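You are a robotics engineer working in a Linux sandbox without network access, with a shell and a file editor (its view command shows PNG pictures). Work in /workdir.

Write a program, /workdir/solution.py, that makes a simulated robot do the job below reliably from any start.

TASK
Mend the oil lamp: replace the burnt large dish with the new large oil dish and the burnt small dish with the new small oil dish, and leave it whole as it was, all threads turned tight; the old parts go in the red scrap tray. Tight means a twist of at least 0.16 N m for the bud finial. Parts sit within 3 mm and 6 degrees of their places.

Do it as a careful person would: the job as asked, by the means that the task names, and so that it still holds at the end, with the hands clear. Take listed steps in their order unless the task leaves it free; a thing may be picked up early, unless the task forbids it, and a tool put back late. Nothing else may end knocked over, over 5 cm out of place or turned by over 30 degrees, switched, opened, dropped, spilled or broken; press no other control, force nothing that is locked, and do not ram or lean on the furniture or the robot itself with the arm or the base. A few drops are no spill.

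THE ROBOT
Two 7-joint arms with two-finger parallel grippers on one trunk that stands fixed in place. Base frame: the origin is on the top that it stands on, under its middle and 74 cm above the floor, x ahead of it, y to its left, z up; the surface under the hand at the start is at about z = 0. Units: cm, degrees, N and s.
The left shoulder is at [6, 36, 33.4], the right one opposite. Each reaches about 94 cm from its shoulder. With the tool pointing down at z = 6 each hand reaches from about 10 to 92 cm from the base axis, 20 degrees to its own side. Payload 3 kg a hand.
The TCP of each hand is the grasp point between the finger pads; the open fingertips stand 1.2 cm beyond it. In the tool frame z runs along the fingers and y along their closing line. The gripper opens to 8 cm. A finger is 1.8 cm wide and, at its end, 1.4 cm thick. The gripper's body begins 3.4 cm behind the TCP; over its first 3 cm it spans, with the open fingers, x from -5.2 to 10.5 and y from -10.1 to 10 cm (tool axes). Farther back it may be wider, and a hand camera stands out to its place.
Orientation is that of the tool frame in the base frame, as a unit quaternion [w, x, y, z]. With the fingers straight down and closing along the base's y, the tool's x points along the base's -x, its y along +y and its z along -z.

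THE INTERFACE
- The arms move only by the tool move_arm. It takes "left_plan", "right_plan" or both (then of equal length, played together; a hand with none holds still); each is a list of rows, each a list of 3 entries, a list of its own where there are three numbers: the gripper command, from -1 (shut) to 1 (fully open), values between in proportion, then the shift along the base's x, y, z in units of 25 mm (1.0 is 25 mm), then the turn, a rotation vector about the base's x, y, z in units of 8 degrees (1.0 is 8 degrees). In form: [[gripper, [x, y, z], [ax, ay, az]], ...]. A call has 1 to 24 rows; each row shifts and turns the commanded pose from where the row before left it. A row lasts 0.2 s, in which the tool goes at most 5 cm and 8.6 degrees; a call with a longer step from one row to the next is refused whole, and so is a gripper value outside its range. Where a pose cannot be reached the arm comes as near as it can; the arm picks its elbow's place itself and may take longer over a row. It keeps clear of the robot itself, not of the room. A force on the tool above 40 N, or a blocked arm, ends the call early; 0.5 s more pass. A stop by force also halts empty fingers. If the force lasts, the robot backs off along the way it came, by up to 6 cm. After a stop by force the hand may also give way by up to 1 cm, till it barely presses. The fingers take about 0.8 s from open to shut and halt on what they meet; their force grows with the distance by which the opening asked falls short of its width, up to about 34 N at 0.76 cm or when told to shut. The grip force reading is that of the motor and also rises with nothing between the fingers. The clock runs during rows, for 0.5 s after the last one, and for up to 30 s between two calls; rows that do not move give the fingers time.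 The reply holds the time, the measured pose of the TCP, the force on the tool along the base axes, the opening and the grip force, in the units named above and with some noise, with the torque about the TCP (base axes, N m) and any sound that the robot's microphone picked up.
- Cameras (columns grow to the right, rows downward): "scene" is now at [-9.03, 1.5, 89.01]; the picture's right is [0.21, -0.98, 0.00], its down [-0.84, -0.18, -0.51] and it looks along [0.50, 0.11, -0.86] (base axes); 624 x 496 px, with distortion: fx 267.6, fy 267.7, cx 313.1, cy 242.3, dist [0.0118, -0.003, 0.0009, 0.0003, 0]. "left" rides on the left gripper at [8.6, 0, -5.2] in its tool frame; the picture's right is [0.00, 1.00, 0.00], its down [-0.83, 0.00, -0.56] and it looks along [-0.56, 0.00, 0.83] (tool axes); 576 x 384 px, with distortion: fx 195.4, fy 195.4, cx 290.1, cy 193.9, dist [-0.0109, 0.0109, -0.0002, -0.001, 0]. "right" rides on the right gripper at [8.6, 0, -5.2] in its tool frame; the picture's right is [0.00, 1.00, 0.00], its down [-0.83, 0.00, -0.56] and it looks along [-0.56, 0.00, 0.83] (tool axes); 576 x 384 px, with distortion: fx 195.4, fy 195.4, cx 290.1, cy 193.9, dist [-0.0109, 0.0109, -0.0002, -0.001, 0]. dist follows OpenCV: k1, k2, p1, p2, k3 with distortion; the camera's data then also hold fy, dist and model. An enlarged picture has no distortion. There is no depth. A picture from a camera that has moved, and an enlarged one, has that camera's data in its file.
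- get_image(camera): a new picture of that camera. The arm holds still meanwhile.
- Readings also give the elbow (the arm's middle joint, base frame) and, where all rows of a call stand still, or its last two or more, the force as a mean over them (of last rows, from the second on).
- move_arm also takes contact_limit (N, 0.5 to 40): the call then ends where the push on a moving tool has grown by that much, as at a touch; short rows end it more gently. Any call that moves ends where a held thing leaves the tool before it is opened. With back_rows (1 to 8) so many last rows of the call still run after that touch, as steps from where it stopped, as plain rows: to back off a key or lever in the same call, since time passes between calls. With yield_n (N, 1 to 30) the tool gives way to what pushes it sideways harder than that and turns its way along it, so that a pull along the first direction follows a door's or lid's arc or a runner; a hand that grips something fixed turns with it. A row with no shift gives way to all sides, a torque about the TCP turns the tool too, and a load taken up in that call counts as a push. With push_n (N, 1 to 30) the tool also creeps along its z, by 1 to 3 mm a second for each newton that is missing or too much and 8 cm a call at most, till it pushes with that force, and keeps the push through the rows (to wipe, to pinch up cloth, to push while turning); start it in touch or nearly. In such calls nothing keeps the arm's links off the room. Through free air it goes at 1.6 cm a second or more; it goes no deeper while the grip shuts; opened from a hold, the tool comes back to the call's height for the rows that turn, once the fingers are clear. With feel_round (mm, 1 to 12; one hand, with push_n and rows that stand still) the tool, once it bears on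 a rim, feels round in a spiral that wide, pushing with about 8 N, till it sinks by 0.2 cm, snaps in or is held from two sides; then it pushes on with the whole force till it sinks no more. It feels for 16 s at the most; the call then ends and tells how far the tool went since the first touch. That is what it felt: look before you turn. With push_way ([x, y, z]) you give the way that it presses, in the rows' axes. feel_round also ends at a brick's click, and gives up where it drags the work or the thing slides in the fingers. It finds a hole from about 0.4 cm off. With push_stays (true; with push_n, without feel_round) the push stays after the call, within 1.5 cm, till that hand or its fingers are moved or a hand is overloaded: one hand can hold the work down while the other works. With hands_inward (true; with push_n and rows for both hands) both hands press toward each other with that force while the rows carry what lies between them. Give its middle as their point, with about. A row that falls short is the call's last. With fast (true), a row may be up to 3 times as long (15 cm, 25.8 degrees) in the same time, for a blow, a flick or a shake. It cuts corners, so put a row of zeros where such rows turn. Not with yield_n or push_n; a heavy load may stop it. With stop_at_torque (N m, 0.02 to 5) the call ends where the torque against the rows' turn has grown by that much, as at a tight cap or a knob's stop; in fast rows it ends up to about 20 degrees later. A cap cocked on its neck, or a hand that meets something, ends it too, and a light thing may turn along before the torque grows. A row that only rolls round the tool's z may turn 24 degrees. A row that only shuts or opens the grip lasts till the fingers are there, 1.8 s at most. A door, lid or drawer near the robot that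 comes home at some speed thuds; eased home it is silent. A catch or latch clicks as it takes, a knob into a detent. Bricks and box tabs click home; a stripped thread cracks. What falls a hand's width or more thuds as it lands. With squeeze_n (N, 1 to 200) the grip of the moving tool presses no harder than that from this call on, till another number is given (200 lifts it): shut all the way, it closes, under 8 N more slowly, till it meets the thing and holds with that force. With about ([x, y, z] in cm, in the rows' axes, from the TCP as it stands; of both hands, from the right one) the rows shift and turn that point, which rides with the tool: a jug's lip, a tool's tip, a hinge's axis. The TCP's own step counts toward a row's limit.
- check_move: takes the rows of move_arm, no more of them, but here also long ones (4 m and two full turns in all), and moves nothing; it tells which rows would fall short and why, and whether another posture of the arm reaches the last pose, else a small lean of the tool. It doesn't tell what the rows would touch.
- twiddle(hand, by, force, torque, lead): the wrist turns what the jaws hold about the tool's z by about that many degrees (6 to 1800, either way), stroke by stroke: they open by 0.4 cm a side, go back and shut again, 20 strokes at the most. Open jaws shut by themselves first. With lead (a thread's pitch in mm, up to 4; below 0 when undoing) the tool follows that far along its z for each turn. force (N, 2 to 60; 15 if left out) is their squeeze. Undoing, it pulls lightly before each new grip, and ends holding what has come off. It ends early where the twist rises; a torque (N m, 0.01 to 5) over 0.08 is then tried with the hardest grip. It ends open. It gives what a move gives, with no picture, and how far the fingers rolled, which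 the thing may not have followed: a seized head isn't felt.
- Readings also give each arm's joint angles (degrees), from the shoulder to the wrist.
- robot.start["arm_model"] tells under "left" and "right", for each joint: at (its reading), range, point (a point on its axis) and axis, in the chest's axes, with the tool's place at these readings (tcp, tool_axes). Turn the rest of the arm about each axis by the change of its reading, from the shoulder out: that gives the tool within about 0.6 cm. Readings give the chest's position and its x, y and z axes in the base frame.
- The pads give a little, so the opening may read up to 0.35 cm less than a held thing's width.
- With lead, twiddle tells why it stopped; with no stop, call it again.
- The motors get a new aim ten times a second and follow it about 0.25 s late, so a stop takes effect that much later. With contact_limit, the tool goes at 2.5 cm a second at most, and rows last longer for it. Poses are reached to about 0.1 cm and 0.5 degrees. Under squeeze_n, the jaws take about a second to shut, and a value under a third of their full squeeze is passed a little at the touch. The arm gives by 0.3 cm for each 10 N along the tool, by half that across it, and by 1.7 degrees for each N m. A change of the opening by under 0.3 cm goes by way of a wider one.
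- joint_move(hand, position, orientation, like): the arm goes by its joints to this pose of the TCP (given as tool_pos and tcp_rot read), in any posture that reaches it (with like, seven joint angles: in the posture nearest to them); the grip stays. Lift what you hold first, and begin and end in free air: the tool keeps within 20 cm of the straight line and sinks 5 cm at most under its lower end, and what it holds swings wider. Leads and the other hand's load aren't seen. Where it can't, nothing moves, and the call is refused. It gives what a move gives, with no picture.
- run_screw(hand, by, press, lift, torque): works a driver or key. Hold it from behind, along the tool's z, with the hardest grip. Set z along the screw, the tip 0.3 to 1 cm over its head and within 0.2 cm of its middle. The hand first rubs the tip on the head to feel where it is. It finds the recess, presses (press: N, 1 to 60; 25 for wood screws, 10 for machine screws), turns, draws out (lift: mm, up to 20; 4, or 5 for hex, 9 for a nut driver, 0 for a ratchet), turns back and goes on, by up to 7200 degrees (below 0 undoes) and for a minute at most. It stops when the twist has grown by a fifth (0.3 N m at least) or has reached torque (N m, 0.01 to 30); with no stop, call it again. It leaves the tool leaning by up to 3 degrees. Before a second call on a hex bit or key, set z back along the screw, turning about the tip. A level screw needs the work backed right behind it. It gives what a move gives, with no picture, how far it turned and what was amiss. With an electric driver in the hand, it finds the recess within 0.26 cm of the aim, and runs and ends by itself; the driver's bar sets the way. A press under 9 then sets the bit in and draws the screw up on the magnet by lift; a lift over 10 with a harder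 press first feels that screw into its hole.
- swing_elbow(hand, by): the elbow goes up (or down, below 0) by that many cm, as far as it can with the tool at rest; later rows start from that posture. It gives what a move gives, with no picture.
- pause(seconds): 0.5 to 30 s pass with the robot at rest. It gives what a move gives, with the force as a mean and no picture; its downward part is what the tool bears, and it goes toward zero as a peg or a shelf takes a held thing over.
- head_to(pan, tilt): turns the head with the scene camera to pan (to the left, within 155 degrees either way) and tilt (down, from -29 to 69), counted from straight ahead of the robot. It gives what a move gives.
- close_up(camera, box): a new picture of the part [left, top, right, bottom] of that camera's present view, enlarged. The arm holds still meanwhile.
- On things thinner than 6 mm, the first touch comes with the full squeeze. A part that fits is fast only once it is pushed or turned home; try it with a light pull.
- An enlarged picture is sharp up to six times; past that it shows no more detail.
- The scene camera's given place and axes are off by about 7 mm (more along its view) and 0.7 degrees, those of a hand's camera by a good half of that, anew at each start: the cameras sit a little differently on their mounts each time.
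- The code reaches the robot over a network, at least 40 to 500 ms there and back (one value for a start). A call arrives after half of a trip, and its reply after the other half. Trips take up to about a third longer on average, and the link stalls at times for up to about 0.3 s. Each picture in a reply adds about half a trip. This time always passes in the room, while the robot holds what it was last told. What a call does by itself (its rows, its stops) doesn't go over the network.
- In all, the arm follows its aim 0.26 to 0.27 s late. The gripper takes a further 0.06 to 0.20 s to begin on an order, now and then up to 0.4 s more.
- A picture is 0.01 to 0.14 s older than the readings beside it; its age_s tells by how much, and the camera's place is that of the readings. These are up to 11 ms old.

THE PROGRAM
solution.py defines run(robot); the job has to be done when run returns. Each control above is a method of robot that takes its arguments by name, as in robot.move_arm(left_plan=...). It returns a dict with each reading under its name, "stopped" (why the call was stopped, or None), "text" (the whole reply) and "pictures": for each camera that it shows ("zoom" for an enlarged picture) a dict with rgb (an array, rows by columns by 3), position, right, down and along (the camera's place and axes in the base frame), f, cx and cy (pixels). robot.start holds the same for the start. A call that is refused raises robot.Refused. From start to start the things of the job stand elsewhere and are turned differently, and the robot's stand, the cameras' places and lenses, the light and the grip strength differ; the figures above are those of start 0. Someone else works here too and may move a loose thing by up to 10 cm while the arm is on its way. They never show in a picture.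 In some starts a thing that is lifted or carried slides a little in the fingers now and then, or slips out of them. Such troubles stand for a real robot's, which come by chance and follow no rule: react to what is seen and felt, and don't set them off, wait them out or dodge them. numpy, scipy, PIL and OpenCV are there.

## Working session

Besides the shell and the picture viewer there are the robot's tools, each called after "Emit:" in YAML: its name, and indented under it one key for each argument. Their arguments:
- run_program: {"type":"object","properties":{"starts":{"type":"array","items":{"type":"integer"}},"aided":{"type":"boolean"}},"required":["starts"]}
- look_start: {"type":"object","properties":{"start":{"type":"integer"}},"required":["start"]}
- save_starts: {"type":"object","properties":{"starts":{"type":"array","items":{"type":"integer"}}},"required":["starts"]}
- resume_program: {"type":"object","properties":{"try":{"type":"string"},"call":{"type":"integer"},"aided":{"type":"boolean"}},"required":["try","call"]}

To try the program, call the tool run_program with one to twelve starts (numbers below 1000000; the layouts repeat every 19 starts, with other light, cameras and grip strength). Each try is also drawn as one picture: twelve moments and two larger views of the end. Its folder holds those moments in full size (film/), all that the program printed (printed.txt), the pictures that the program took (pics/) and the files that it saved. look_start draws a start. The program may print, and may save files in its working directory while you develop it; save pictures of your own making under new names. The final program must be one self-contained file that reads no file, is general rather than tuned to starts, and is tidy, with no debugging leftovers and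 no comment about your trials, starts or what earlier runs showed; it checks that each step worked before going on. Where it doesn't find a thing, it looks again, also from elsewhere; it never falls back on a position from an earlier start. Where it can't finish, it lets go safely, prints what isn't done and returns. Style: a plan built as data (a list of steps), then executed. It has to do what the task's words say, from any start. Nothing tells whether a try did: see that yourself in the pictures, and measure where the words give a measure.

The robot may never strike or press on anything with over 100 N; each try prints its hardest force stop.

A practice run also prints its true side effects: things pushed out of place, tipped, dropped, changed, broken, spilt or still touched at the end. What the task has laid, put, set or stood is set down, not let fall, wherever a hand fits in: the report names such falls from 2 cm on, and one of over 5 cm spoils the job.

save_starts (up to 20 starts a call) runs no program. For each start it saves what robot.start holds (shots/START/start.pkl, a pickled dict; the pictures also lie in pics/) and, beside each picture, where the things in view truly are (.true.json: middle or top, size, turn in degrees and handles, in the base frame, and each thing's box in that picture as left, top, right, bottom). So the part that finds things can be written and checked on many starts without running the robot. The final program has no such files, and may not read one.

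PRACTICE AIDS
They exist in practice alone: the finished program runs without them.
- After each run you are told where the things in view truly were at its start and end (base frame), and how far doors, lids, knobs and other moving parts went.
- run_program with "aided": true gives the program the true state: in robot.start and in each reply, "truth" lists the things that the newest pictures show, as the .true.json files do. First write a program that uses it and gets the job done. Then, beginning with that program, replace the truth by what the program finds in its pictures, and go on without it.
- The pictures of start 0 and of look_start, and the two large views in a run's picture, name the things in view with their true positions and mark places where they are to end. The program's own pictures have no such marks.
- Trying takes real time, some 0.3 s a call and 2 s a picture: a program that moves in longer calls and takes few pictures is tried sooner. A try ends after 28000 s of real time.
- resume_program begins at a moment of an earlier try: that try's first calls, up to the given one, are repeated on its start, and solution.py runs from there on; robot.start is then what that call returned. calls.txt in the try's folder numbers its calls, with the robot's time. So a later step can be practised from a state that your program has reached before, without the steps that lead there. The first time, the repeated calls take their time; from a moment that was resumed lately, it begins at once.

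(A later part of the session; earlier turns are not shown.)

```bash
cd /workdir/dev && cat p3b_edges.py p4_eye.py; cat x_dev.py x_tail.py
```

```text
# ---------------------------------------------------------------- measuring things by their edges

FAINT_EDGE = 0.025      # change of colour per pixel, as a share of the brightness round about
# Boxes (least corner, greatest corner) that cover one finger of the shut hand, in the tool frame.
FINGER_BOXES = np.array([[(-1.1, -0.15, -1.3), (1.1, 1.7, 1.35)], [(-1.2, 0.6, -2.6), (1.2, 3.0, -0.5)],
                         [(-1.5, 1.0, -6.0), (1.5, 4.5, -2.0)]])

# The ends of the straight edges that a hand's camera sees on one fingertip of the shut hand.
PAD_EDGES = np.array([[(0.865, 0.1, 0.984), (0.865, 1.2, 0.984)], [(0.865, 0.93, 0.83), (0.865, 0.93, -0.43)],
                      [(0.865, 1.433, 0.83), (0.865, 1.433, -0.43)], [(0.7, 0.835, -0.526), (-0.7, 0.835, -0.526)],
                      [(-0.865, 0.65, -0.526), (-0.865, 0.1, -0.526)], [(-0.865, 0, -0.43), (-0.865, 0, 0)]])


class Pads:
    """The shape of both fingertips at an opening of the jaws."""

    def __init__(self, opening):
        ends = np.vstack([(PAD_EDGES + Y * opening / 2) * [1, side, 1] for side in (1, -1)])
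        self.middles = np.linspace(ends[:, 0], ends[:, 1], 40, axis=1).reshape(-1, 3)
        self.ways = np.repeat(ends[:, 1] - ends[:, 0], 40, 0) / 40

    def edges(self, _eye):
        return self.middles, self.ways, np.zeros_like(self.ways)

    def hides(self, points, _eye):
        return np.zeros(len(points), bool)


class View(Picture):
    """A hand camera's picture with its edges. An edge is a complex number with twice its normal's angle."""

    def __init__(self, data, tool, opening):
        super().__init__(data)
        self.tool, self.opening = tool, opening
        smooth = cv2.GaussianBlur(self.rgb, (0, 0), 1.0)
        channels = smooth @ np.array([[0.35, 0.45, 0.2], [0, 1.5, -1.5], [1.2, -1.2, 0]], np.float32).T
        down, right = np.gradient(channels, axis=(0, 1))
        self.edges = ((right + 1j * down) ** 2).sum(-1) / (cv2.GaussianBlur(channels[..., 0], (0, 0), 5) + 15) ** 2

    def behind_fingers(self, points):
        boxes = FINGER_BOXES + Y * self.opening / 2
        eye, *_ = carry(inverse(self.tool), self.pose[None, :3, 3])
        ways = carry(inverse(self.tool), points) - eye + 1e-9
        shares = np.sort((np.vstack([boxes, boxes * [1, -1, 1]]) - eye) / ways[:, None, None], 2)
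        enter, leave = shares[:, :, 0].max(-1), shares[:, :, 1].min(-1)
        return ((enter < leave) & (enter < 1) & (leave > 0)).any(1)

    def outline(self, part, scene, spacing=4.0):
        """Evenly spaced points on the part's edges and their normals in the picture, as complex numbers.

        With a scene, only what no part of it and no finger hides.
        """
        eye = self.pose[None, :3, 3]
        middles, ways, outward = part.shape.edges(carry(inverse(part.pose), eye)[0])
        ends = [self.project(carry(part.pose, middles + side * ways)) @ [1, 1j] for side in (-0.5, 0.5)]
        kept = np.diff(np.cumsum(np.abs(ends[1] - ends[0])) // spacing, prepend=0) > 0
        points, lifted = carry(part.pose, middles[kept]), carry(part.pose, (middles + 0.04 * outward)[kept])
        seen = (points - eye) @ self.pose[:3, 2] > 1
        for each in {part, *(scene or ())}:
            local = inverse(each.pose)
            seen &= ~each.shape.hides(carry(local, lifted), carry(local, eye)[0])
        if scene is not None:
            seen &= self.shows(self.project(points), 3) & ~self.behind_fingers(lifted)
        return points[seen], 1j * np.exp(1j * np.angle(ends[1] - ends[0]))[kept][seen]

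    def scale_at(self, point):
        """Pixels per cm."""
        return self.focal[0] / max((point - self.pose[:3, 3]) @ self.pose[:3, 2], 4.0)

    def nearest_edges(self, points, normals, reach):
        """How far along its normal each point is from the likeliest edge, and how clear that is (0 to 1)."""
        steps = np.arange(-reach - 1, reach + 2)
        probes = (self.project(points) @ [1, 1j])[:, None] + steps * normals[:, None]
        edges = ndimage.map_coordinates(self.edges, [probes.imag, probes.real], order=1)
        strength = np.sqrt(np.maximum(2 * (edges / normals[:, None] ** 2).real - np.abs(edges), 0))
        before, here, after = strength[:, :-2], strength[:, 1:-1], strength[:, 2:]
        clear = here / (here + FAINT_EDGE) * ((here > before) & (here >= after))
        misses = steps[1:-1] + (after - before) / np.maximum(4 * here - 2 * before - 2 * after, 1e-9) * (clear > 0)
        best = np.arange(len(points)), (clear * np.exp(-(misses / reach) ** 2)).argmax(1)
        return misses[best], clear[best]

    def slopes(self, points, normals):
        """How many pixels each point goes along its normal for a cm along each base axis."""
        moved = self.project(points[:, None] + 0.01 * np.eye(3)) - self.project(points)[:, None]
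        return ((moved @ [1, 1j]) / normals[:, None]).real / 0.01

    def spread_edges(self, width, known):
        """The edges that no known part accounts for, all equally strong and smeared over a width in pixels."""
        edges = self.edges / (np.abs(self.edges) + (1.5 * FAINT_EDGE) ** 2)
        unknown = np.ones(edges.shape, np.uint8)
        for part in known:
            for pixel in np.rint(self.project(self.outline(part, known)[0])).astype(int).tolist():
                cv2.circle(unknown, pixel, 4, 0, -1)
        edges = ndimage.gaussian_filter(edges * unknown, width) * np.hypot(1, width / 2)
        return edges / np.maximum(np.abs(edges), 1)


@dataclass
class Freedom:
    """Parts or views that may have moved together: by how much along and about the axes of a frame.

    With no frame given, a part goes by its own and a view by that of its tool.
    """
    things: list
    spread: tuple
    frame: np.ndarray = None

    def frame_of(self, thing):
        if self.frame is not None:
            return self.frame
        return thing.tool if isinstance(thing, View) else thing.pose

    def effect(self, view, part, points, slopes):
        sign = (part in self.things) - (view in self.things)
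        frame = self.frame_of(part if sign > 0 else view)
        slopes = slopes @ frame[:3, :3]
        return sign * np.hstack([slopes, np.radians(np.cross(carry(inverse(frame), points), slopes))]) * self.spread

    def move(self, amounts):
        twist = amounts * self.spread
        for thing in self.things:
            frame = self.frame_of(thing)
            thing.pose = frame @ shift(twist[:3]) @ turn(twist[3:], 1.0) @ inverse(frame) @ thing.pose


def fit(views, parts, scene, freedoms, reaches=(0.4, 0.3, 0.2, 0.12, 0.08, 0.08)):
    """Move things within their freedoms until the parts' outlines lie on the edges in the views."""
    used = np.zeros(6 * len(freedoms))
    for reach in reaches:
        found = []
        for view in views:
            for part in parts:
                points, normals = view.outline(part, scene)
                if len(points):
                    pixels = max(3, round(reach * view.scale_at(points.mean(0))))
                    slopes = view.slopes(points, normals)
                    found.append((np.hstack([each.effect(view, part, points, slopes) for each in freedoms]),
                                  *view.nearest_edges(points, normals, pixels), np.full(len(points), pixels / 3)))
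        if not found:
            return
        effects, misses, clear, tolerance = map(np.concatenate, zip(*found))
        change = np.zeros(len(used))
        for slack in (3, 1.5, 1, 1):
            weights = clear ** 2 / (1 + ((misses - effects @ change) / (slack * tolerance)) ** 2) ** 2 / 2
            change = np.linalg.solve(effects.T * weights @ effects + np.eye(len(used)), effects.T * weights @ misses - used)
        used += change
        for each, amounts in zip(freedoms, change.reshape(-1, 6)):
            each.move(amounts)


def support(views, parts, scene):
    """The share of the parts' outlines that the views bear out."""
    marks = [np.zeros(5)]
    for view in views:
        for part in parts:
            misses, clear = view.nearest_edges(*view.outline(part, scene), 3)
            marks.append(np.minimum(2 * clear, 1) ** 2 * np.exp(-(misses / 2.2) ** 4))
    return float(np.concatenate(marks).mean())


def search(views, part, poses, offsets, step, known=(), riders=()):
    """Try a part in each pose with each offset; return the best (score, pose) for each of the poses, best first.

    Its riders are parts that shift with it.
    """
    scales = [view.scale_at(poses[0][:3, 3]) for view in views]
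    fields = [view.spread_edges(0.45 * step * scale, known) for view, scale in zip(views, scales)]
    results = []
    for pose in poses:
        scores, count = np.zeros(len(offsets)), 10
        for view, scale, field in zip(views, scales, fields):
            for each in (replace(part, pose=pose), *riders):
                points, normals = view.outline(each, [part, *riders] if riders else None, 0.6 * scale)
                edges = view.sample(field, view.project(offsets[:, None] + points))
                scores, count = scores + (edges @ normals ** -2).real, count + len(points)
        results.append((scores.max() / count, shift(offsets[scores.argmax()]) @ pose))
    return sorted(results, key=lambda result: -result[0])


def shift_all(parts, step):
    for part in parts:
        part.pose = shift(step) @ part.pose


def locate_standing(views, parts, scene, within, rise=0.0):
    """Fit a stack of upright parts that stands within a distance of where it is thought to be."""
    for reach, step in ((within, 0.4), (0.4, 0.2)):
        offsets = grid(span(reach, step), span(reach, step), span(min(rise, reach), step))
        known = [part for part in scene if part not in parts]
        pose = search(views, parts[0], [parts[0].pose], offsets, step, known, parts[1:])[0][1]
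        shift_all(parts, pose[:3, 3] - parts[0].pose[:3, 3])
    for dish in (part for part in parts if part.shape.rim):
        poses = [dish.pose @ turn(Z, yaw) for yaw in span(6 if dish.measured else SPOUT_SPACING / 2, 3)]
        dish.pose = search(views, dish, poses, np.zeros((1, 3)), 0.2)[0][1]
    play = [0.0] + [0.04] * (len(parts) - 1)
    fit(views, parts, scene, [Freedom(parts, (0.3, 0.3, min(rise, 0.3), 0, 0, 0), np.eye(4))]
        + [Freedom([part], (side, side, 0, 0, 0, 3 * bool(part.shape.rim))) for part, side in zip(parts, play)])


def locate_held(view, part, swing):
    """Fit a part that may have slid between the fingers, and swung there by up to some degrees."""
    tool = view.tool
    poses = [tool @ turn(Y, angle) @ inverse(tool) @ part.pose for angle in span(swing, 3)]
    offsets = grid(span(1.2, 0.2), span(0.2, 0.2), span(1.2, 0.2)) @ tool[:3, :3].T
    best_fit([view], part, [part], search([view], part, poses, offsets, 0.2)[:3], slack_in_hand(part, tool))


def slack_in_hand(part, tool):
    return Freedom([part], (0.5, 0.1, 0.5, 3, 10, 3), tool)


def locate_loose(views, part, known, places):
    """Fit a part that lies any way up, with its lowest point at the height of one of the places."""
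    shape, poses = part.shape, []
    for tilt in range(0, 181, 10):
        for way in np.linspace(0, 360, 1 + round(24 * np.sin(np.radians(tilt))), endpoint=False):
            pose = turn(Z, way) @ turn(Y, tilt) @ shift(-Z * shape.height / 2)
            poses.append(shift(places.mean(0) - Z * carry(pose, shape.edge_middles)[:, 2].min()) @ pose)
    guesses = []
    for _, pose in search(views, part, poses, places - places.mean(0), 0.6, known)[:12]:
        turns = [pose @ turn(Z, yaw) for yaw in (span(SPOUT_SPACING / 2, 6) if shape.rim else [0])]
        guesses += search(views, part, turns, grid(*[span(0.6, 0.3)] * 3), 0.3)[:1]
    best_fit(views, part, known + [part], guesses, Freedom([part], (1, 1, 1, 10, 10, 10)))
    fit(views, [part], known + [part], [Freedom([part], (1, 1, 1, 10, 10, 10))])


def best_fit(views, part, scene, guesses, freedom):
    fits = []
    for _, part.pose in guesses:
        fit(views, [part], scene, [freedom])
        fits.append((support(views, [part], scene), part.pose))
    part.pose = max(fits, key=lambda each: each[0])[1]


def locate_pads(view):
    """Where the finger pads seem to be, as a part. They are really at the tool, which shows how the camera sits."""
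    pads = Part("pads", Pads(view.opening), 0.0, "dark", "hand", view.tool)
    offsets = grid(span(1.35, 0.15), span(1.35, 0.15), span(2.7, 0.3)) @ view.pose[:3, :3].T
    pads.pose = search([view], pads, [view.tool], offsets, 0.15)[0][1]
    fit([view], [pads], None, [Freedom([pads], (0.5,) * 6, view.pose)], (0.15, 0.1, 0.1, 0.1))
    return pads


def camera_error(views, parts, within):
    """How a camera is turned about the pads, from views of a stack of upright parts, whose place is found with it."""
    given = views[0].pose
    locate_standing(views, parts, parts, within)
    fit(views, parts, parts, [Freedom(views, (0.01, 0.01, 0.01, 0.25, 0.25, 0.25))]
        + [Freedom([part], (0.1, 0.1, 0, 0, 0, 2 * bool(part.shape.rim))) for part in parts], (0.2, 0.1, 0.08, 0.08))
    return inverse(given) @ views[0].pose


BORNE_OUT = 0.55


class Eye:
    """The camera on one hand."""

    def __init__(self, robot, arm):
        self.robot, self.arm = robot, arm
        self.lens = Picture(robot.start["pictures"][arm.name])
        self.mount = inverse(arm.pose) @ self.lens.pose
        self.error = np.eye(4)
        self.calibrated = False

    def view(self, reply, name):
        view = View(reply["pictures"][name], self.arm.pose, self.arm.width)
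        view.pose = view.pose @ self.error
        dump(self, reply, name, view)  # DEV
        return view

    def wide(self):
        return self.view(self.robot.get_image(camera=self.arm.name), self.arm.name)

    def close(self, points):
        """An enlarged view that just holds the points."""
        size = self.lens.size
        pixels = self.lens.project(points, self.arm.pose @ self.mount @ self.error).clip(0, size)
        low, high = pixels.min(0), pixels.max(0)
        half = np.clip(((high - low) / size).max() * 1.05, 1 / 6, 1) * size / 2
        middle = np.clip((low + high) / 2, half, size - half)
        box = np.rint([*(middle - half), *(middle + half)]).astype(int).tolist()
        return self.view(self.robot.close_up(camera=self.arm.name, box=box), "zoom")

    def off_centre(self, tool, point):
        """How far a point would be, with the tool in a pose, from the middle of the view above the fingers."""
        return length(unit(carry(inverse(tool @ self.mount), point[None])[0]) - unit(np.array([0, -0.25, 1])))

    def align(self):
        """Learn from the finger pads where the camera really sits; return whether they were made out."""
        view = self.wide()
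        pads = locate_pads(view)
        seen = support([view], [pads], None) > BORNE_OUT
        if seen:
            self.error = self.error @ inverse(view.pose) @ view.tool @ inverse(pads.pose) @ view.pose
        print('   pads', self.arm.name, self.error[:3, 3], round(support([view], [pads], None), 2))  # DEV
        return seen

    def measure_standing(self, parts, scene):
        """Measure a stack of upright parts, looking farther round if need be; return the view, or None."""
        poses = [part.pose for part in parts]
        for reaches in ([1.2 if parts[0].measured else 3.2], [12.0, 1.2]):
            for within in reaches:
                view = self.close(np.vstack([hull for part in parts for hull in part.hulls(0.8 * within)]))
                locate_standing([view], parts, scene, within)
                report(view, parts, scene)  # DEV
            if support([view], parts, scene) > BORNE_OUT:
                for part in parts:
                    part.measured = True
                return view
            for part, pose in zip(parts, poses):
                part.pose, part.measured = pose, False
        return None

    def measure_loose(self, part, scene):
        view = self.close(np.vstack(part.hulls(1.0)))
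        fit([view], [part], scene, [Freedom([part], (0.1, 0.1, 0.02, 1, 1, 2), shift(part.middle()))])
        report(view, [part], scene)  # DEV
        return view if support([view], [part], scene) > BORNE_OUT else None

    def measure_load(self, finely=False):
        """See how the load sits in the hand; finely, with a closer look at the end that goes over the rod."""
        arm, part = self.arm, self.arm.load
        for swing in (12, 90):
            part.pose = arm.pose @ arm.hold
            view = self.close(np.vstack(part.hulls(0.6 + swing / 30)))
            locate_held(view, part, swing)
            report(view, [part], [part])  # DEV
            if support([view], [part], [part]) > BORNE_OUT:
                break
        else:
            raise Trouble(f"cannot make out how the {part.name} sits in the {arm.name} hand")
        if finely:
            views = [view, self.close(carry(part.pose, ring(2.0, 0.5, ROUND)))]
            fit(views, [part], [part], [slack_in_hand(part, arm.pose)], (0.1, 0.06, 0.06))
            report(views[1], [part], [part])  # DEV
        arm.hold = inverse(arm.pose) @ part.pose
import pickle
np.set_printoptions(suppress=True,precision=2,linewidth=200)
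NAMES={'foot':'oil lamp foot','stem':'lamp stem','finial':'bud finial','new large dish':'large oil dish','new small dish':'small oil dish','burnt large dish':'burnt large dish','burnt small dish':'burnt small dish'}
COUNT=[0]
def truth(r): return {t['name']:t for t in r.get('truth') or []}
def hub(t):
    k=.33 if 'large' in t['name'] else .22 if 'small' in t['name'] else 0
    c=np.array(t['centre'])-ring(k,0,t['yaw']-90);c[2]=t['foot_top_z'][0];return upright(c,t['yaw']-90)
def show(A,tag='',st=None): print('  ',tag,'F',A.force.round(1),'w',A.width,(st or '')[28:60])
def dump(eye,reply,name,view):
    COUNT[0]+=1;view.number=COUNT[0];view.truth=truth(reply)
    pickle.dump(dict(hand=eye.arm.name,tool=view.tool,width=view.opening,error=eye.error,truth=view.truth,pic=reply['pictures'][name],parts=[]),open(f'v{COUNT[0]:03d}.pkl','wb'))
def versus(view,p):
    t=view.truth.get(NAMES[p.name])
    if not t: return f'at {p.pose[:3,3]} lean {lean(p.pose):.1f} yaw {bearing(p.pose[:3,0])%72:.0f}'
    c=np.array([*hub(t)[:2,3],t['centre'][2]])
    return f"err {p.middle()-c} lean {lean(p.pose):.1f}/{t['tilt']}"+' BIG'*int(length(p.middle()-c)>.17)
def report(view,parts,scene):
    p=parts[-1]
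    pickle.dump([(q.name,q.place,q.pose) for q in parts],open(f'f{view.number:03d}.pkl','wb'))
    print(f'   v{view.number} {p.name} {p.place} sup {support([view],parts,scene):.2f} {support([view],[p],scene):.2f}',versus(view,p))
def report_tray(view,old,new,before,score):
    t=view.truth.get('red scrap tray');c=t['centre'][:2] if t else old[:2,3];y=t['yaw'] if t else bearing(old[:3,0])
    print('   tray',before,old[:2,3]-c,round(wrap(bearing(old[:3,0])-y,180)),'->',round(score,2),new[:2,3]-c,round(wrap(bearing(new[:3,0])-y,180)))
def dump_find(views,guess,known,places):
    pickle.dump(dict(views=[v.number for v in views],guess=(guess.name,guess.pose),known=[(q.name,q.place,q.pose) for q in known],places=places),open(f'find{views[0].number:03d}.pkl','wb'))
    print(f'   FIND v{views[0].number} {guess.name} n {len(places)} sup {support(views,[guess],known+[guess]):.2f}',guess.middle(),versus(max(views,key=lambda v:NAMES[guess.name] in v.truth),guess))
def log_angles(A,reply):
    import sys,os
    if os.environ.get('MOCK'): return
    n=A.chain.solve(A.pose[None])[2];P=A.chain.forward(np.vstack([n,A.angles]))[0][:,3]
    f=sys._getframe(2);names=[]
    while f and len(names)<3: names.append(f.f_code.co_name);f=f.f_back
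    with open('angles.txt','a') as o: print(A.clock,A.name,A.pose[:3,3].round(),A.angles.round().astype(int),'dq',int(np.abs(n[0]-A.angles)[:6].max()),'de',round(length(P[0]-P[1]),1),*names[1:],file=o)

_run=run
def run(robot):
    import contextlib,traceback
    with open('log.txt','w',buffering=1) as f, contextlib.redirect_stdout(f):
        try: _run(robot)
        except Exception: traceback.print_exc(file=f)
    L=open('log.txt').read().strip().split('\n')
    print(sum(l.startswith('Trouble') for l in L),'troubles /',L[-1][:90])
```

```bash
cd /workdir/dev && sed -n 1,400p p5_job.py
```

```text
# ---------------------------------------------------------------- the job

ENOUGH, BARELY = 0.5, -0.8      # marks of poses: good enough, and usable where nothing else is


@dataclass
class Way:
    """How an arm can take a part: by which grip, with which of its poses, how well, and where the other arm is."""
    arm: Arm
    grip: Grip
    pose: np.ndarray
    mark: float
    idle: np.ndarray


class Job:
    def __init__(self, robot):
        self.robot = robot
        self.arms = [Arm(robot, "left"), Arm(robot, "right")]
        self.eyes = {arm: Eye(robot, arm) for arm in self.arms}
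        self.parts = {part.name: part for part in lamp_parts()}
        self.foot, self.finial = self.parts["foot"], self.parts["finial"]
        self.room = Room(self.arms, list(self.parts.values()))
        self.spouts = None              # the way that the old dishes' spouts pointed
        self.spots = None               # bare places on the table
        self.scene_error = np.zeros(3)
        self.first_pictures = [Picture(robot.start["pictures"][camera]).sort_colours(self.robot_balls())
                               for camera in ("scene", "right")]

    def stack(self):
        return sorted((part for part in self.room.parts if part.place == "lamp"), key=lambda part: part.seat)

    # ------------------------------------------------------------ getting about

    def travel_to(self, arm, goal, insist=True):
        way = self.room.route(arm, goal)
        if way is None and insist:
            self.make_way_for(arm, [arm.aim[:3, 3], goal[:3, 3]])
            way = self.room.route(arm, goal)
        stopped = arm.cross(way + [goal]) if way else "no way is clear"
        if stopped:
            arm.shunned.append(goal)
            raise Trouble(f"the {arm.name} hand did not arrive: {stopped}")

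    def resting_pose(self, idle, places):
        """How an arm keeps out of the way while the other works at these places: pose, balls, shoulder's way."""
        worker = self.room.other(idle)
        shoulder, outward = idle.chain.shoulder * [1, 1, 0], -idle.chain.sense
        places = np.array([*places, (places[0] + worker.chain.shoulder + X * 40) / 2]) * [1, 1, 0]
        nearest = min(places - shoulder, key=length)
        facing = bearing(nearest) + outward * 20 if length(nearest) < 27 else None
        work = np.array([upright(place + Z * z) @ FINGERS_DOWN for place in places for z in (5, 14, 22)])
        links, ease, _ = worker.chain.solve(work)
        busy = np.vstack([links[ease > -90].reshape(-1, 4),
                          [(*place[:2], z, 5.0) for place in places for z in (26, 33, 40, 47)]])
        poses = np.array([upright(shoulder + ring(reach, z, outward * heading), outward * heading) @ FINGERS_DOWN
                          for reach, z in ((42, 36), (36, 36), (31, 42))
                          for heading in range(-30, 81, 10)])
        links, ease, _ = idle.chain.solve(poses, facing)
        room = np.minimum(self.room.clearance(links[:, len(SHOULDER_BALLS):]),
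                          self.room.comfort(idle, poses, idle=np.array([[0, 0, -99.0, 0]])))
        usable = (ease > 0) & (room > 0.25)
        balls = np.concatenate([links, placed_balls(poses, tool_balls(idle.width))], 1)
        poses, balls = np.concatenate([[idle.aim], poses[usable]]), np.concatenate([[idle.balls()], balls[usable]])
        marks = (np.minimum(gap_between(balls[:, len(SHOULDER_BALLS):], busy), 20)
                 - 0.04 * length(poses[:, :3, 3] - idle.aim[:3, 3]))
        marks[0] += 2 if idle.aim[2, 3] > 30 and facing is None else -99
        return poses[marks.argmax()], balls[marks.argmax()], facing

    def make_way_for(self, arm, places):
        idle = self.room.other(arm)
        pose, _, facing = self.resting_pose(idle, places)
        if not np.allclose(pose, idle.aim, atol=0.5):
            self.travel_to(idle, pose, False)
        if facing is not None:
            idle.take_posture(facing)

    def withdraw(self):
        for arm in sorted(self.arms, key=lambda arm: arm.aim[2, 3] > 30):
            arm.opening = 4.0
            pose = self.resting_pose(arm, [(x, 0, 0) for x in (25, 45, 65)])[0]
            if arm.aim[2, 3] < 30 or self.room.route(arm, pose):
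                self.travel_to(arm, pose)

    # ------------------------------------------------------------ looking round

    def align_cameras(self):
        for arm, eye in self.eyes.items():
            arm.set_jaws(8.0)
            if not eye.align():
                self.withdraw()
                raise Trouble(f"the {arm.name} camera does not make out its fingers")

    def robot_balls(self):
        columns = [(*arm.chain.shoulder[:2], z, 8.0) for arm in self.arms for z in (4, 14, 24)]
        return np.vstack([arm.balls() for arm in self.arms] + [columns]) + [0, 0, 0, 2.5]

    def overview(self, arm, known=()):
        return self.eyes[arm].wide().sort_colours(self.robot_balls(), known)

    def overview_of(self, point):
        """A picture of a point of the table and all round it, from high up; None if no hand has room for that."""
        options = [(arm, pose) for arm in self.arms for pose in self.viewpoints(arm, point, (36, 44))
                   if pose[2, 3] > 30]
        if not options:
            return None
        arm, pose = min(options, key=lambda option: self.eyes[option[0]].off_centre(option[1], point))
        self.make_way_for(arm, [point])
        self.travel_to(arm, pose)
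        return self.overview(arm)

    def overviews(self, known=()):
        """Pictures of the table, one after the other: from the head, then from the hands at many places."""
        self.withdraw()
        picture = Picture(self.robot.get_image(camera="scene")["pictures"]["scene"])
        picture.pose[:3, 3] -= self.scene_error
        yield picture.sort_colours(self.robot_balls(), known)
        for heading, facing in ((35, 180), (0, 180), (-35, 0), (-35, 180), (-65, 90), (10, 0)):
            for arm in self.arms:
                outward = -arm.chain.sense
                place = arm.chain.shoulder * [1, 1, 0] + ring(40, 36, outward * heading)
                pose = upright(place, outward * (heading - facing)) @ FINGERS_DOWN
                if self.room.comfort(arm, [pose])[0] > 0.25 and self.room.route(arm, pose):
                    self.travel_to(arm, pose)
                    yield self.overview(arm, known)

    def on_open_table(self, points, margin=4.0):
        free = np.all([points @ way < distance - margin for way, distance in self.room.walls], 0)
        if self.room.leaflet is not None:
            x, y, _ = carry(inverse(self.room.leaflet), points).T
            free &= (x < LEAFLET_FRONT) | (np.abs(y) > LEAFLET_HALF[1])
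        return free

    def note_walls(self, pictures):
        """The back wall, and the side wall, which is beyond the arms and as far off as the back wall is seen to go."""
        back = next(filter(None, map(spot_wall, pictures)), None)
        if back:
            side, balls = np.cross(back[0], Z), self.robot_balls()
            ends = [wall_end(picture, *back) for picture in pictures] + [(balls[:, :3] @ side + balls[:, 3]).max()]
            self.room.walls = [back, (side, max(ends) + 2)]

    def note_places(self, found):
        self.room.leaflet, self.room.tray = found["leaflet"], found["tray"]
        for part in self.room.parts:
            if part.name in found:
                part.pose = found[part.name]
            elif "lamp" in found:
                part.pose = raised(found["lamp"], part.seat)

    def spot(self, picture, name, again=True):
        """The pose of a thing and the picture that shows it, or None. What shows only in part is looked at again."""
        if name == "leaflet":
            pattern, yaws, enough = leaflet_pattern(), bearing(self.room.walls[0][0]) + span(35, 5), 0.68
        elif name == "tray":
            pattern, yaws, enough = tray_pattern(), range(0, 180, 10), 0.65
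        elif name == "lamp":
            pattern, yaws, enough = lamp_pattern(), [0], 0.7
        else:
            pattern, yaws, enough = part_pattern(self.parts[name]), [0], 0.85
        score, pose = spot_pattern(picture, pattern, yaws, self.on_open_table)
        print('   spot', name, round(score, 2), pose[:2, 3], round(bearing(pose[:3, 0])), again)  # DEV
        if score > enough:
            return pose, picture
        picture = self.overview_of(pose[:3, 3]) if again and score > enough - 0.38 else None
        return picture and self.spot(picture, name, False)

    def survey(self):
        """Find the walls, the leaflet, the tray, the lamp, the new dishes and bare places to put things."""
        room, missing = self.room, ["leaflet", "tray", "lamp", "new large dish", "new small dish"]
        found, sources, pictures = {}, {}, []
        self.note_walls(self.first_pictures)
        for picture in self.overviews():
            pictures.append(picture)
            self.note_walls(pictures[:1] + self.first_pictures + pictures[1:])
            for name in missing if room.walls else ():
                room.leaflet = found.get("leaflet")
                sighting = self.spot(picture, name)
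                if sighting:
                    found[name], sources[name] = sighting
            missing = [name for name in missing if name not in found]
            if not missing:
                break
        else:
            raise Trouble("not found: " + ", ".join(missing))
        from_head = [name for name in found if sources[name] is pictures[0]]
        pictures += sources.values()
        self.note_places(found)
        self.calibrate(self.screwing_arm())
        self.spouts = bearing(self.parts["burnt large dish"].pose[:3, 0])
        error = (found.pop("lamp")[:3, 3] - self.foot.pose[:3, 3]) * ("lamp" in from_head)
        self.scene_error = error * (length(error) < 4)
        self.note_places({name: shift(-self.scene_error * (name in from_head)) @ pose for name, pose in found.items()})
        room.walls = [(way, distance - self.scene_error @ way) for way, distance in room.walls]
        spots = grid(np.arange(9, 66, 3), np.arange(-69, 61, 3), [0])
        around = spots[:, None] + np.vstack([ring(3, 0, ROUND), ring(8, 0, ROUND)])
        bare = np.any([picture.colour_at("wood", around) > 0 for picture in pictures], 0).mean(1) > 0.9
        self.spots = spots[bare & self.on_open_table(spots)]

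    def viewpoints(self, arm, point, distances=(20, 28)):
        """The tool poses that the arm can take to look at a point."""
        sights = unit(grid([-0.45, 0, 0.45], [-0.3, 0.05], [1]))
        places = carry(self.eyes[arm].mount, np.vstack([distance * sights for distance in distances]))
        poses = np.array([upright(point, spin) @ FINGERS_DOWN @ shift(-place) for spin in ROUND for place in places])
        idle = self.resting_pose(self.room.other(arm), [point])[1]
        return poses[self.room.comfort(arm, poses, idle=idle) > 0.9]

    def look_round(self, arm, points):
        """Four views of the points, from sides and distances that tell the most about them and the camera."""
        eye, point = self.eyes[arm], (points.min(0) + points.max(0)) / 2
        self.make_way_for(arm, [point])
        poses, chosen, knowledge = self.viewpoints(arm, point), [], np.eye(9) / 30
        if len(poses) < 4:
            raise Trouble(f"the {arm.name} hand has no room to look round")
        axes, sights = (poses @ eye.mount)[:, :3, :3], point - (poses @ eye.mount)[:, :3, 3]
        swings = np.radians(np.cross(axes, sights[..., None], axis=1))
        terms = np.concatenate([np.broadcast_to(np.eye(3), axes.shape), axes, swings], 2)
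        gains = np.swapaxes(terms, 1, 2) @ terms
        for _ in range(4):
            chosen.append(np.linalg.det(knowledge + gains).argmax())
            knowledge += gains[chosen[-1]]
        spins, views = arm.chain.spin(poses[chosen]), []
        for pose in poses[chosen][np.argsort(spins * (spins.mean() - arm.chain.spin(arm.aim)))]:
            self.travel_to(arm, pose)
            arm.rest(1)
            views.append(eye.close(points))
        return views

    def calibrate(self, arm):
        """Look round the lamp, to measure both it and how the hand's camera is turned."""
        parts, eye = self.stack(), self.eyes[arm]
        within = 1.2 if self.foot.measured else 4.0 if self.spouts is None else 11.0
        views = self.look_round(arm, np.vstack([hull for part in parts for hull in part.hulls(0.6 * within)]))
        poses = [part.pose for part in parts]
        error = camera_error(views, parts, within)
        print('   camera', arm.name, *difference(np.eye(4), error), [round(support([view], parts, parts), 2) for view in views])  # DEV
        report(views[0], parts, parts)  # DEV
        eye.calibrated = support(views, parts, parts) > BORNE_OUT
        for part, pose in zip(parts, poses):
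            part.pose, part.measured = (part.pose, True) if eye.calibrated else (pose, False)
        if not eye.calibrated:
            raise Trouble("the views of the lamp do not agree")
        eye.error = eye.error @ error

    def look(self, arm, part):
        """Measure a part, together with the whole lamp if it is on that. Return the view."""
        parts, scene = self.stack() if part.place == "lamp" else [part], self.room.known()
        if arm.load:
            arm.load.pose = arm.pose @ arm.hold
            scene.append(arm.load)
        eye = self.eyes[arm]
        view = eye.measure_loose(part, scene) if part.place == "loose" else eye.measure_standing(parts, scene)
        if view is None or part is not self.foot and support([view], [part], scene) < BORNE_OUT:
            part.place = part.place if part is self.foot else "lost"
            raise Trouble(f"the {part.name} is not where it should be")
        return view

    def note_found(self, part, pose):
        """Note whether a part that was found stands in the tray, on the table or on the lamp, or lies loose."""
        if part.shape is STEM and lean(pose) > 90:
            pose = pose @ shift(Z * STEM.height) @ turn(X, 180)     # its ends are alike
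        position, place, level = pose[:3, 3], "table", 0.0
        if np.all(np.abs(carry(inverse(self.room.tray), position[None])[0, :2]) < TRAY_HALF):
            place, level = "tray", TRAY_FLOOR
        elif length(position[:2] - self.foot.pose[:2, 3]) < 0.3 and not part.shape.rim:
            place, level = "lamp", np.clip(position[2], part.seat, part.seat + THREAD_LENGTH * (part is self.finial))
        part.place, part.pose, part.measured = "loose", pose, True
        if lean(pose) < 4 and abs(position[2] - level) < 0.25:
            part.place, part.pose = place, upright([*position[:2], level], bearing(pose[:3, 0]))
        if part.place == "tray" and any(way.mark > ENOUGH for way in self.ways(part, grips(part.shape), position)):
            part.place = "loose"        # what fell into the tray is set down anew

    def leads(self, part):
        """Places where a lost part may be, each with how far round it to search, the likeliest first."""
        last, known = part.middle(), self.room.known()
        for count, picture in enumerate(self.overviews(known)):
            score, pose = spot_pattern(picture, part_pattern(part), [0], lambda points: self.on_open_table(points, 0)
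                                       & (length(points - last * [1, 1, 0]) < (200 if count else 30)))
            print('   lead', round(score, 2), pose[:2, 3], 'last', last)  # DEV
            if score > 0.6:
                yield pose[:3, 3], 4.8
            if count == 0:
                yield last, 9.0
                yield from ((each.middle(), each.shape.radius + 3) for each in known
                            if each.shape.radius > 3 and length((each.middle() - last)[:2]) < 25)

    def find(self, part):
        """Search for a part that was dropped or moved, and measure how it lies."""
        searched, known = [], self.room.known()
        for point, within in self.leads(part):
            point = point * [1, 1, 0]
            sights = {arm: len(self.viewpoints(arm, point + 3 * Z)) for arm in self.arms}
            arm = max(sights, key=sights.get)
            if sights[arm] < 4 or any(length(point - place) + within < reach + 2 for place, reach in searched):
                continue
            searched.append((point, within))
            places = point + grid(span(within, 0.6), span(within, 0.6), np.arange(0.1, 13, 0.6))
            borne = [each.shape.distance(carry(inverse(each.pose), places)) < 1.2 for each in known]
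            places = places[np.any(borne + [places[:, 2] < 1], 0)]
            views = self.look_round(arm, (places[:, None] + ring(part.shape.radius, 2, ROUND[::3])).reshape(-1, 3))
            guess = replace(part, place="loose", measured=True)
            locate_loose(views, guess, known, places)
            dump_find(views, guess, known, places)  # DEV
            if support(views, [guess], known + [guess]) > BORNE_OUT and all(
                    length(each.middle() - guess.middle()) > 0.3 for each in known):
                self.note_found(part, guess.pose)
                return
        raise Trouble(f"the {part.name} is nowhere to be seen")

    # ------------------------------------------------------------ choosing hand, grip and place

    @staticmethod
    def lift_for(pose):
        """How far a part is lifted from a pose, or held over it: clear of the rod, if it is on the lamp."""
        return max(5.0, ROD_TOP + 2.0 - pose[2, 3]) if pose[2, 3] > 3 else 5.0

    def work_marks(self, arm, part, pose, tools, opening, idle=None, ignored=()):
        """Marks for tool poses that take or set a part at the height of a pose."""
        ignored = [part, *ignored] + (self.stack() if pose[2, 3] > 3 else [])
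        both = np.concatenate([tools, raised(tools, self.lift_for(pose))])
        return self.room.comfort(arm, both, opening, ignored, idle).reshape(2, -1).min(0)

    def ways(self, part, choices, goal):
        """For each arm and each of the grips, the best way to take a part."""
        others = [each for each in self.room.known() if each is not part and part.place == "loose"]
        for arm in self.arms:
            idle = self.resting_pose(self.room.other(arm), [part.pose[:3, 3], goal])[1]
            for grip in choices:
                tools = part.pose @ grip.poses
                marks = self.work_marks(arm, part, part.pose, tools, grip.opening, idle, others)
                balls = placed_balls(tools, tool_balls(grip.opening))
                for each in others:
                    gaps = each.shape.distance(carry(inverse(each.pose), balls[..., :3])) - 0.75 * balls[..., 3]
                    marks = np.minimum(marks, 2 * gaps.min(1))
                failures = sum(length((pose[:3, 3] - part.middle())[:2]) < 8 for pose in arm.shunned)
                marks = np.minimum(marks, marks / 3 ** failures)
                best = (np.minimum(marks, 2) - np.abs(arm.chain.spin(tools) - arm.chain.spin(arm.aim)) / 1000).argmax()
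                yield Way(arm, grip, grip.poses[best], marks[best], idle)

    def setting_marks(self, part, way, poses):
        return self.work_marks(way.arm, part, poses[0], poses @ way.pose, way.grip.opening, way.idle)

    def free_spots(self, part):
        """Bare places on the table, each with its distance from whatever else is there."""
        room = self.room.clearance(np.insert(self.spots + Z, 3, part.shape.radius, 1)[:, None], [part])
        room = np.min([room, length(self.spots - self.foot.pose[:3, 3]) - 13]
                      + [length(self.spots - arm.chain.shoulder * [1, 1, 0]) - 22 for arm in self.arms], 0)
        if not (room > 2).any():
            raise Trouble(f"there is no room on the table for the {part.name}")
        return self.spots[room > 2], room[room > 2]

    def targets(self, part, destination, spot=None):
        """Poses in which a part may be left at a destination, each with how welcome it is."""
        radius, yaws, posture = part.shape.radius, ROUND, np.eye(4)
        if destination == "lamp":
            places, welcome = [self.foot.pose[:3, 3] + Z * part.seat], 0.0
            yaws = self.spouts + SPOUT_SPACING * np.arange(5) if part.shape.rim else ROUND
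        elif destination == "tray":
            half_x, half_y = TRAY_HALF - radius - 1.4
            places = carry(self.room.tray, grid(np.linspace(-half_x, half_x, 3), [-half_y, half_y], [TRAY_FLOOR]))
            gaps = np.min([length(places - other.pose[:3, 3]) - radius - other.shape.radius
                           for other in self.room.known() if other is not part], 0)
            free = gaps >= min(0.2, gaps.max())
            places, welcome, yaws = places[free], np.minimum(gaps[free], 2) / 4, np.arange(0, 360, 15)
        elif spot is not None:
            places, welcome = [spot], 0.0
        else:
            places, room = self.free_spots(part)
            welcome = np.minimum(room, 11) / 4 - length(places - self.foot.pose[:3, 3]) / 30
        if destination == "loose":
            posture = shift([-part.shape.height / 2, 0, radius - 0.05]) @ turn(Y, 90)
        poses = np.array([upright(place, yaw) @ posture for place in places for yaw in yaws])
        return poses, np.repeat(welcome, len(yaws))

    def goal_place(self, destination):
        return (self.room.tray if destination == "tray" else self.foot.pose)[:3, 3]

    def relays(self, part, firsts, lasts):
        """For each first way, the best spot from which one of the last ways can go on: (mark, way, place, spot)."""
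        spots, room = self.free_spots(part)
        poses, onward = self.targets(part, "table")[0], np.full(len(spots), -9.0)
        for way, mark in lasts:
            if mark > BARELY:
                marks = self.setting_marks(part, way, poses).reshape(len(spots), -1)
                any_yaw = np.min([np.roll(marks, k, 1) for k in range(3)], 0).max(1)
                onward = np.maximum(onward, np.minimum(any_yaw, mark))
        distances = length(spots - part.pose[:3, 3])
        welcome = np.minimum(room, 8) / 16 - distances / 400 - (distances < 4)
        for way in sorted(firsts, key=lambda way: -way.mark)[:10]:
            marks = np.minimum(self.setting_marks(part, way, poses).reshape(len(spots), -1).max(1), onward)
            best = (np.minimum(marks, 1.5) + welcome).argmax()
            yield min(way.mark, marks[best]) - 0.05, way, "table", spots[best]

    def choose(self, part, destination):
        """How to move a part: the way to take it, where to leave it, and on which spot of the table.

        Where no usual grip can both take it and bring it there, it is left where one can go on.
        """
        poses, goal = self.targets(part, destination)[0], self.goal_place(destination)
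```

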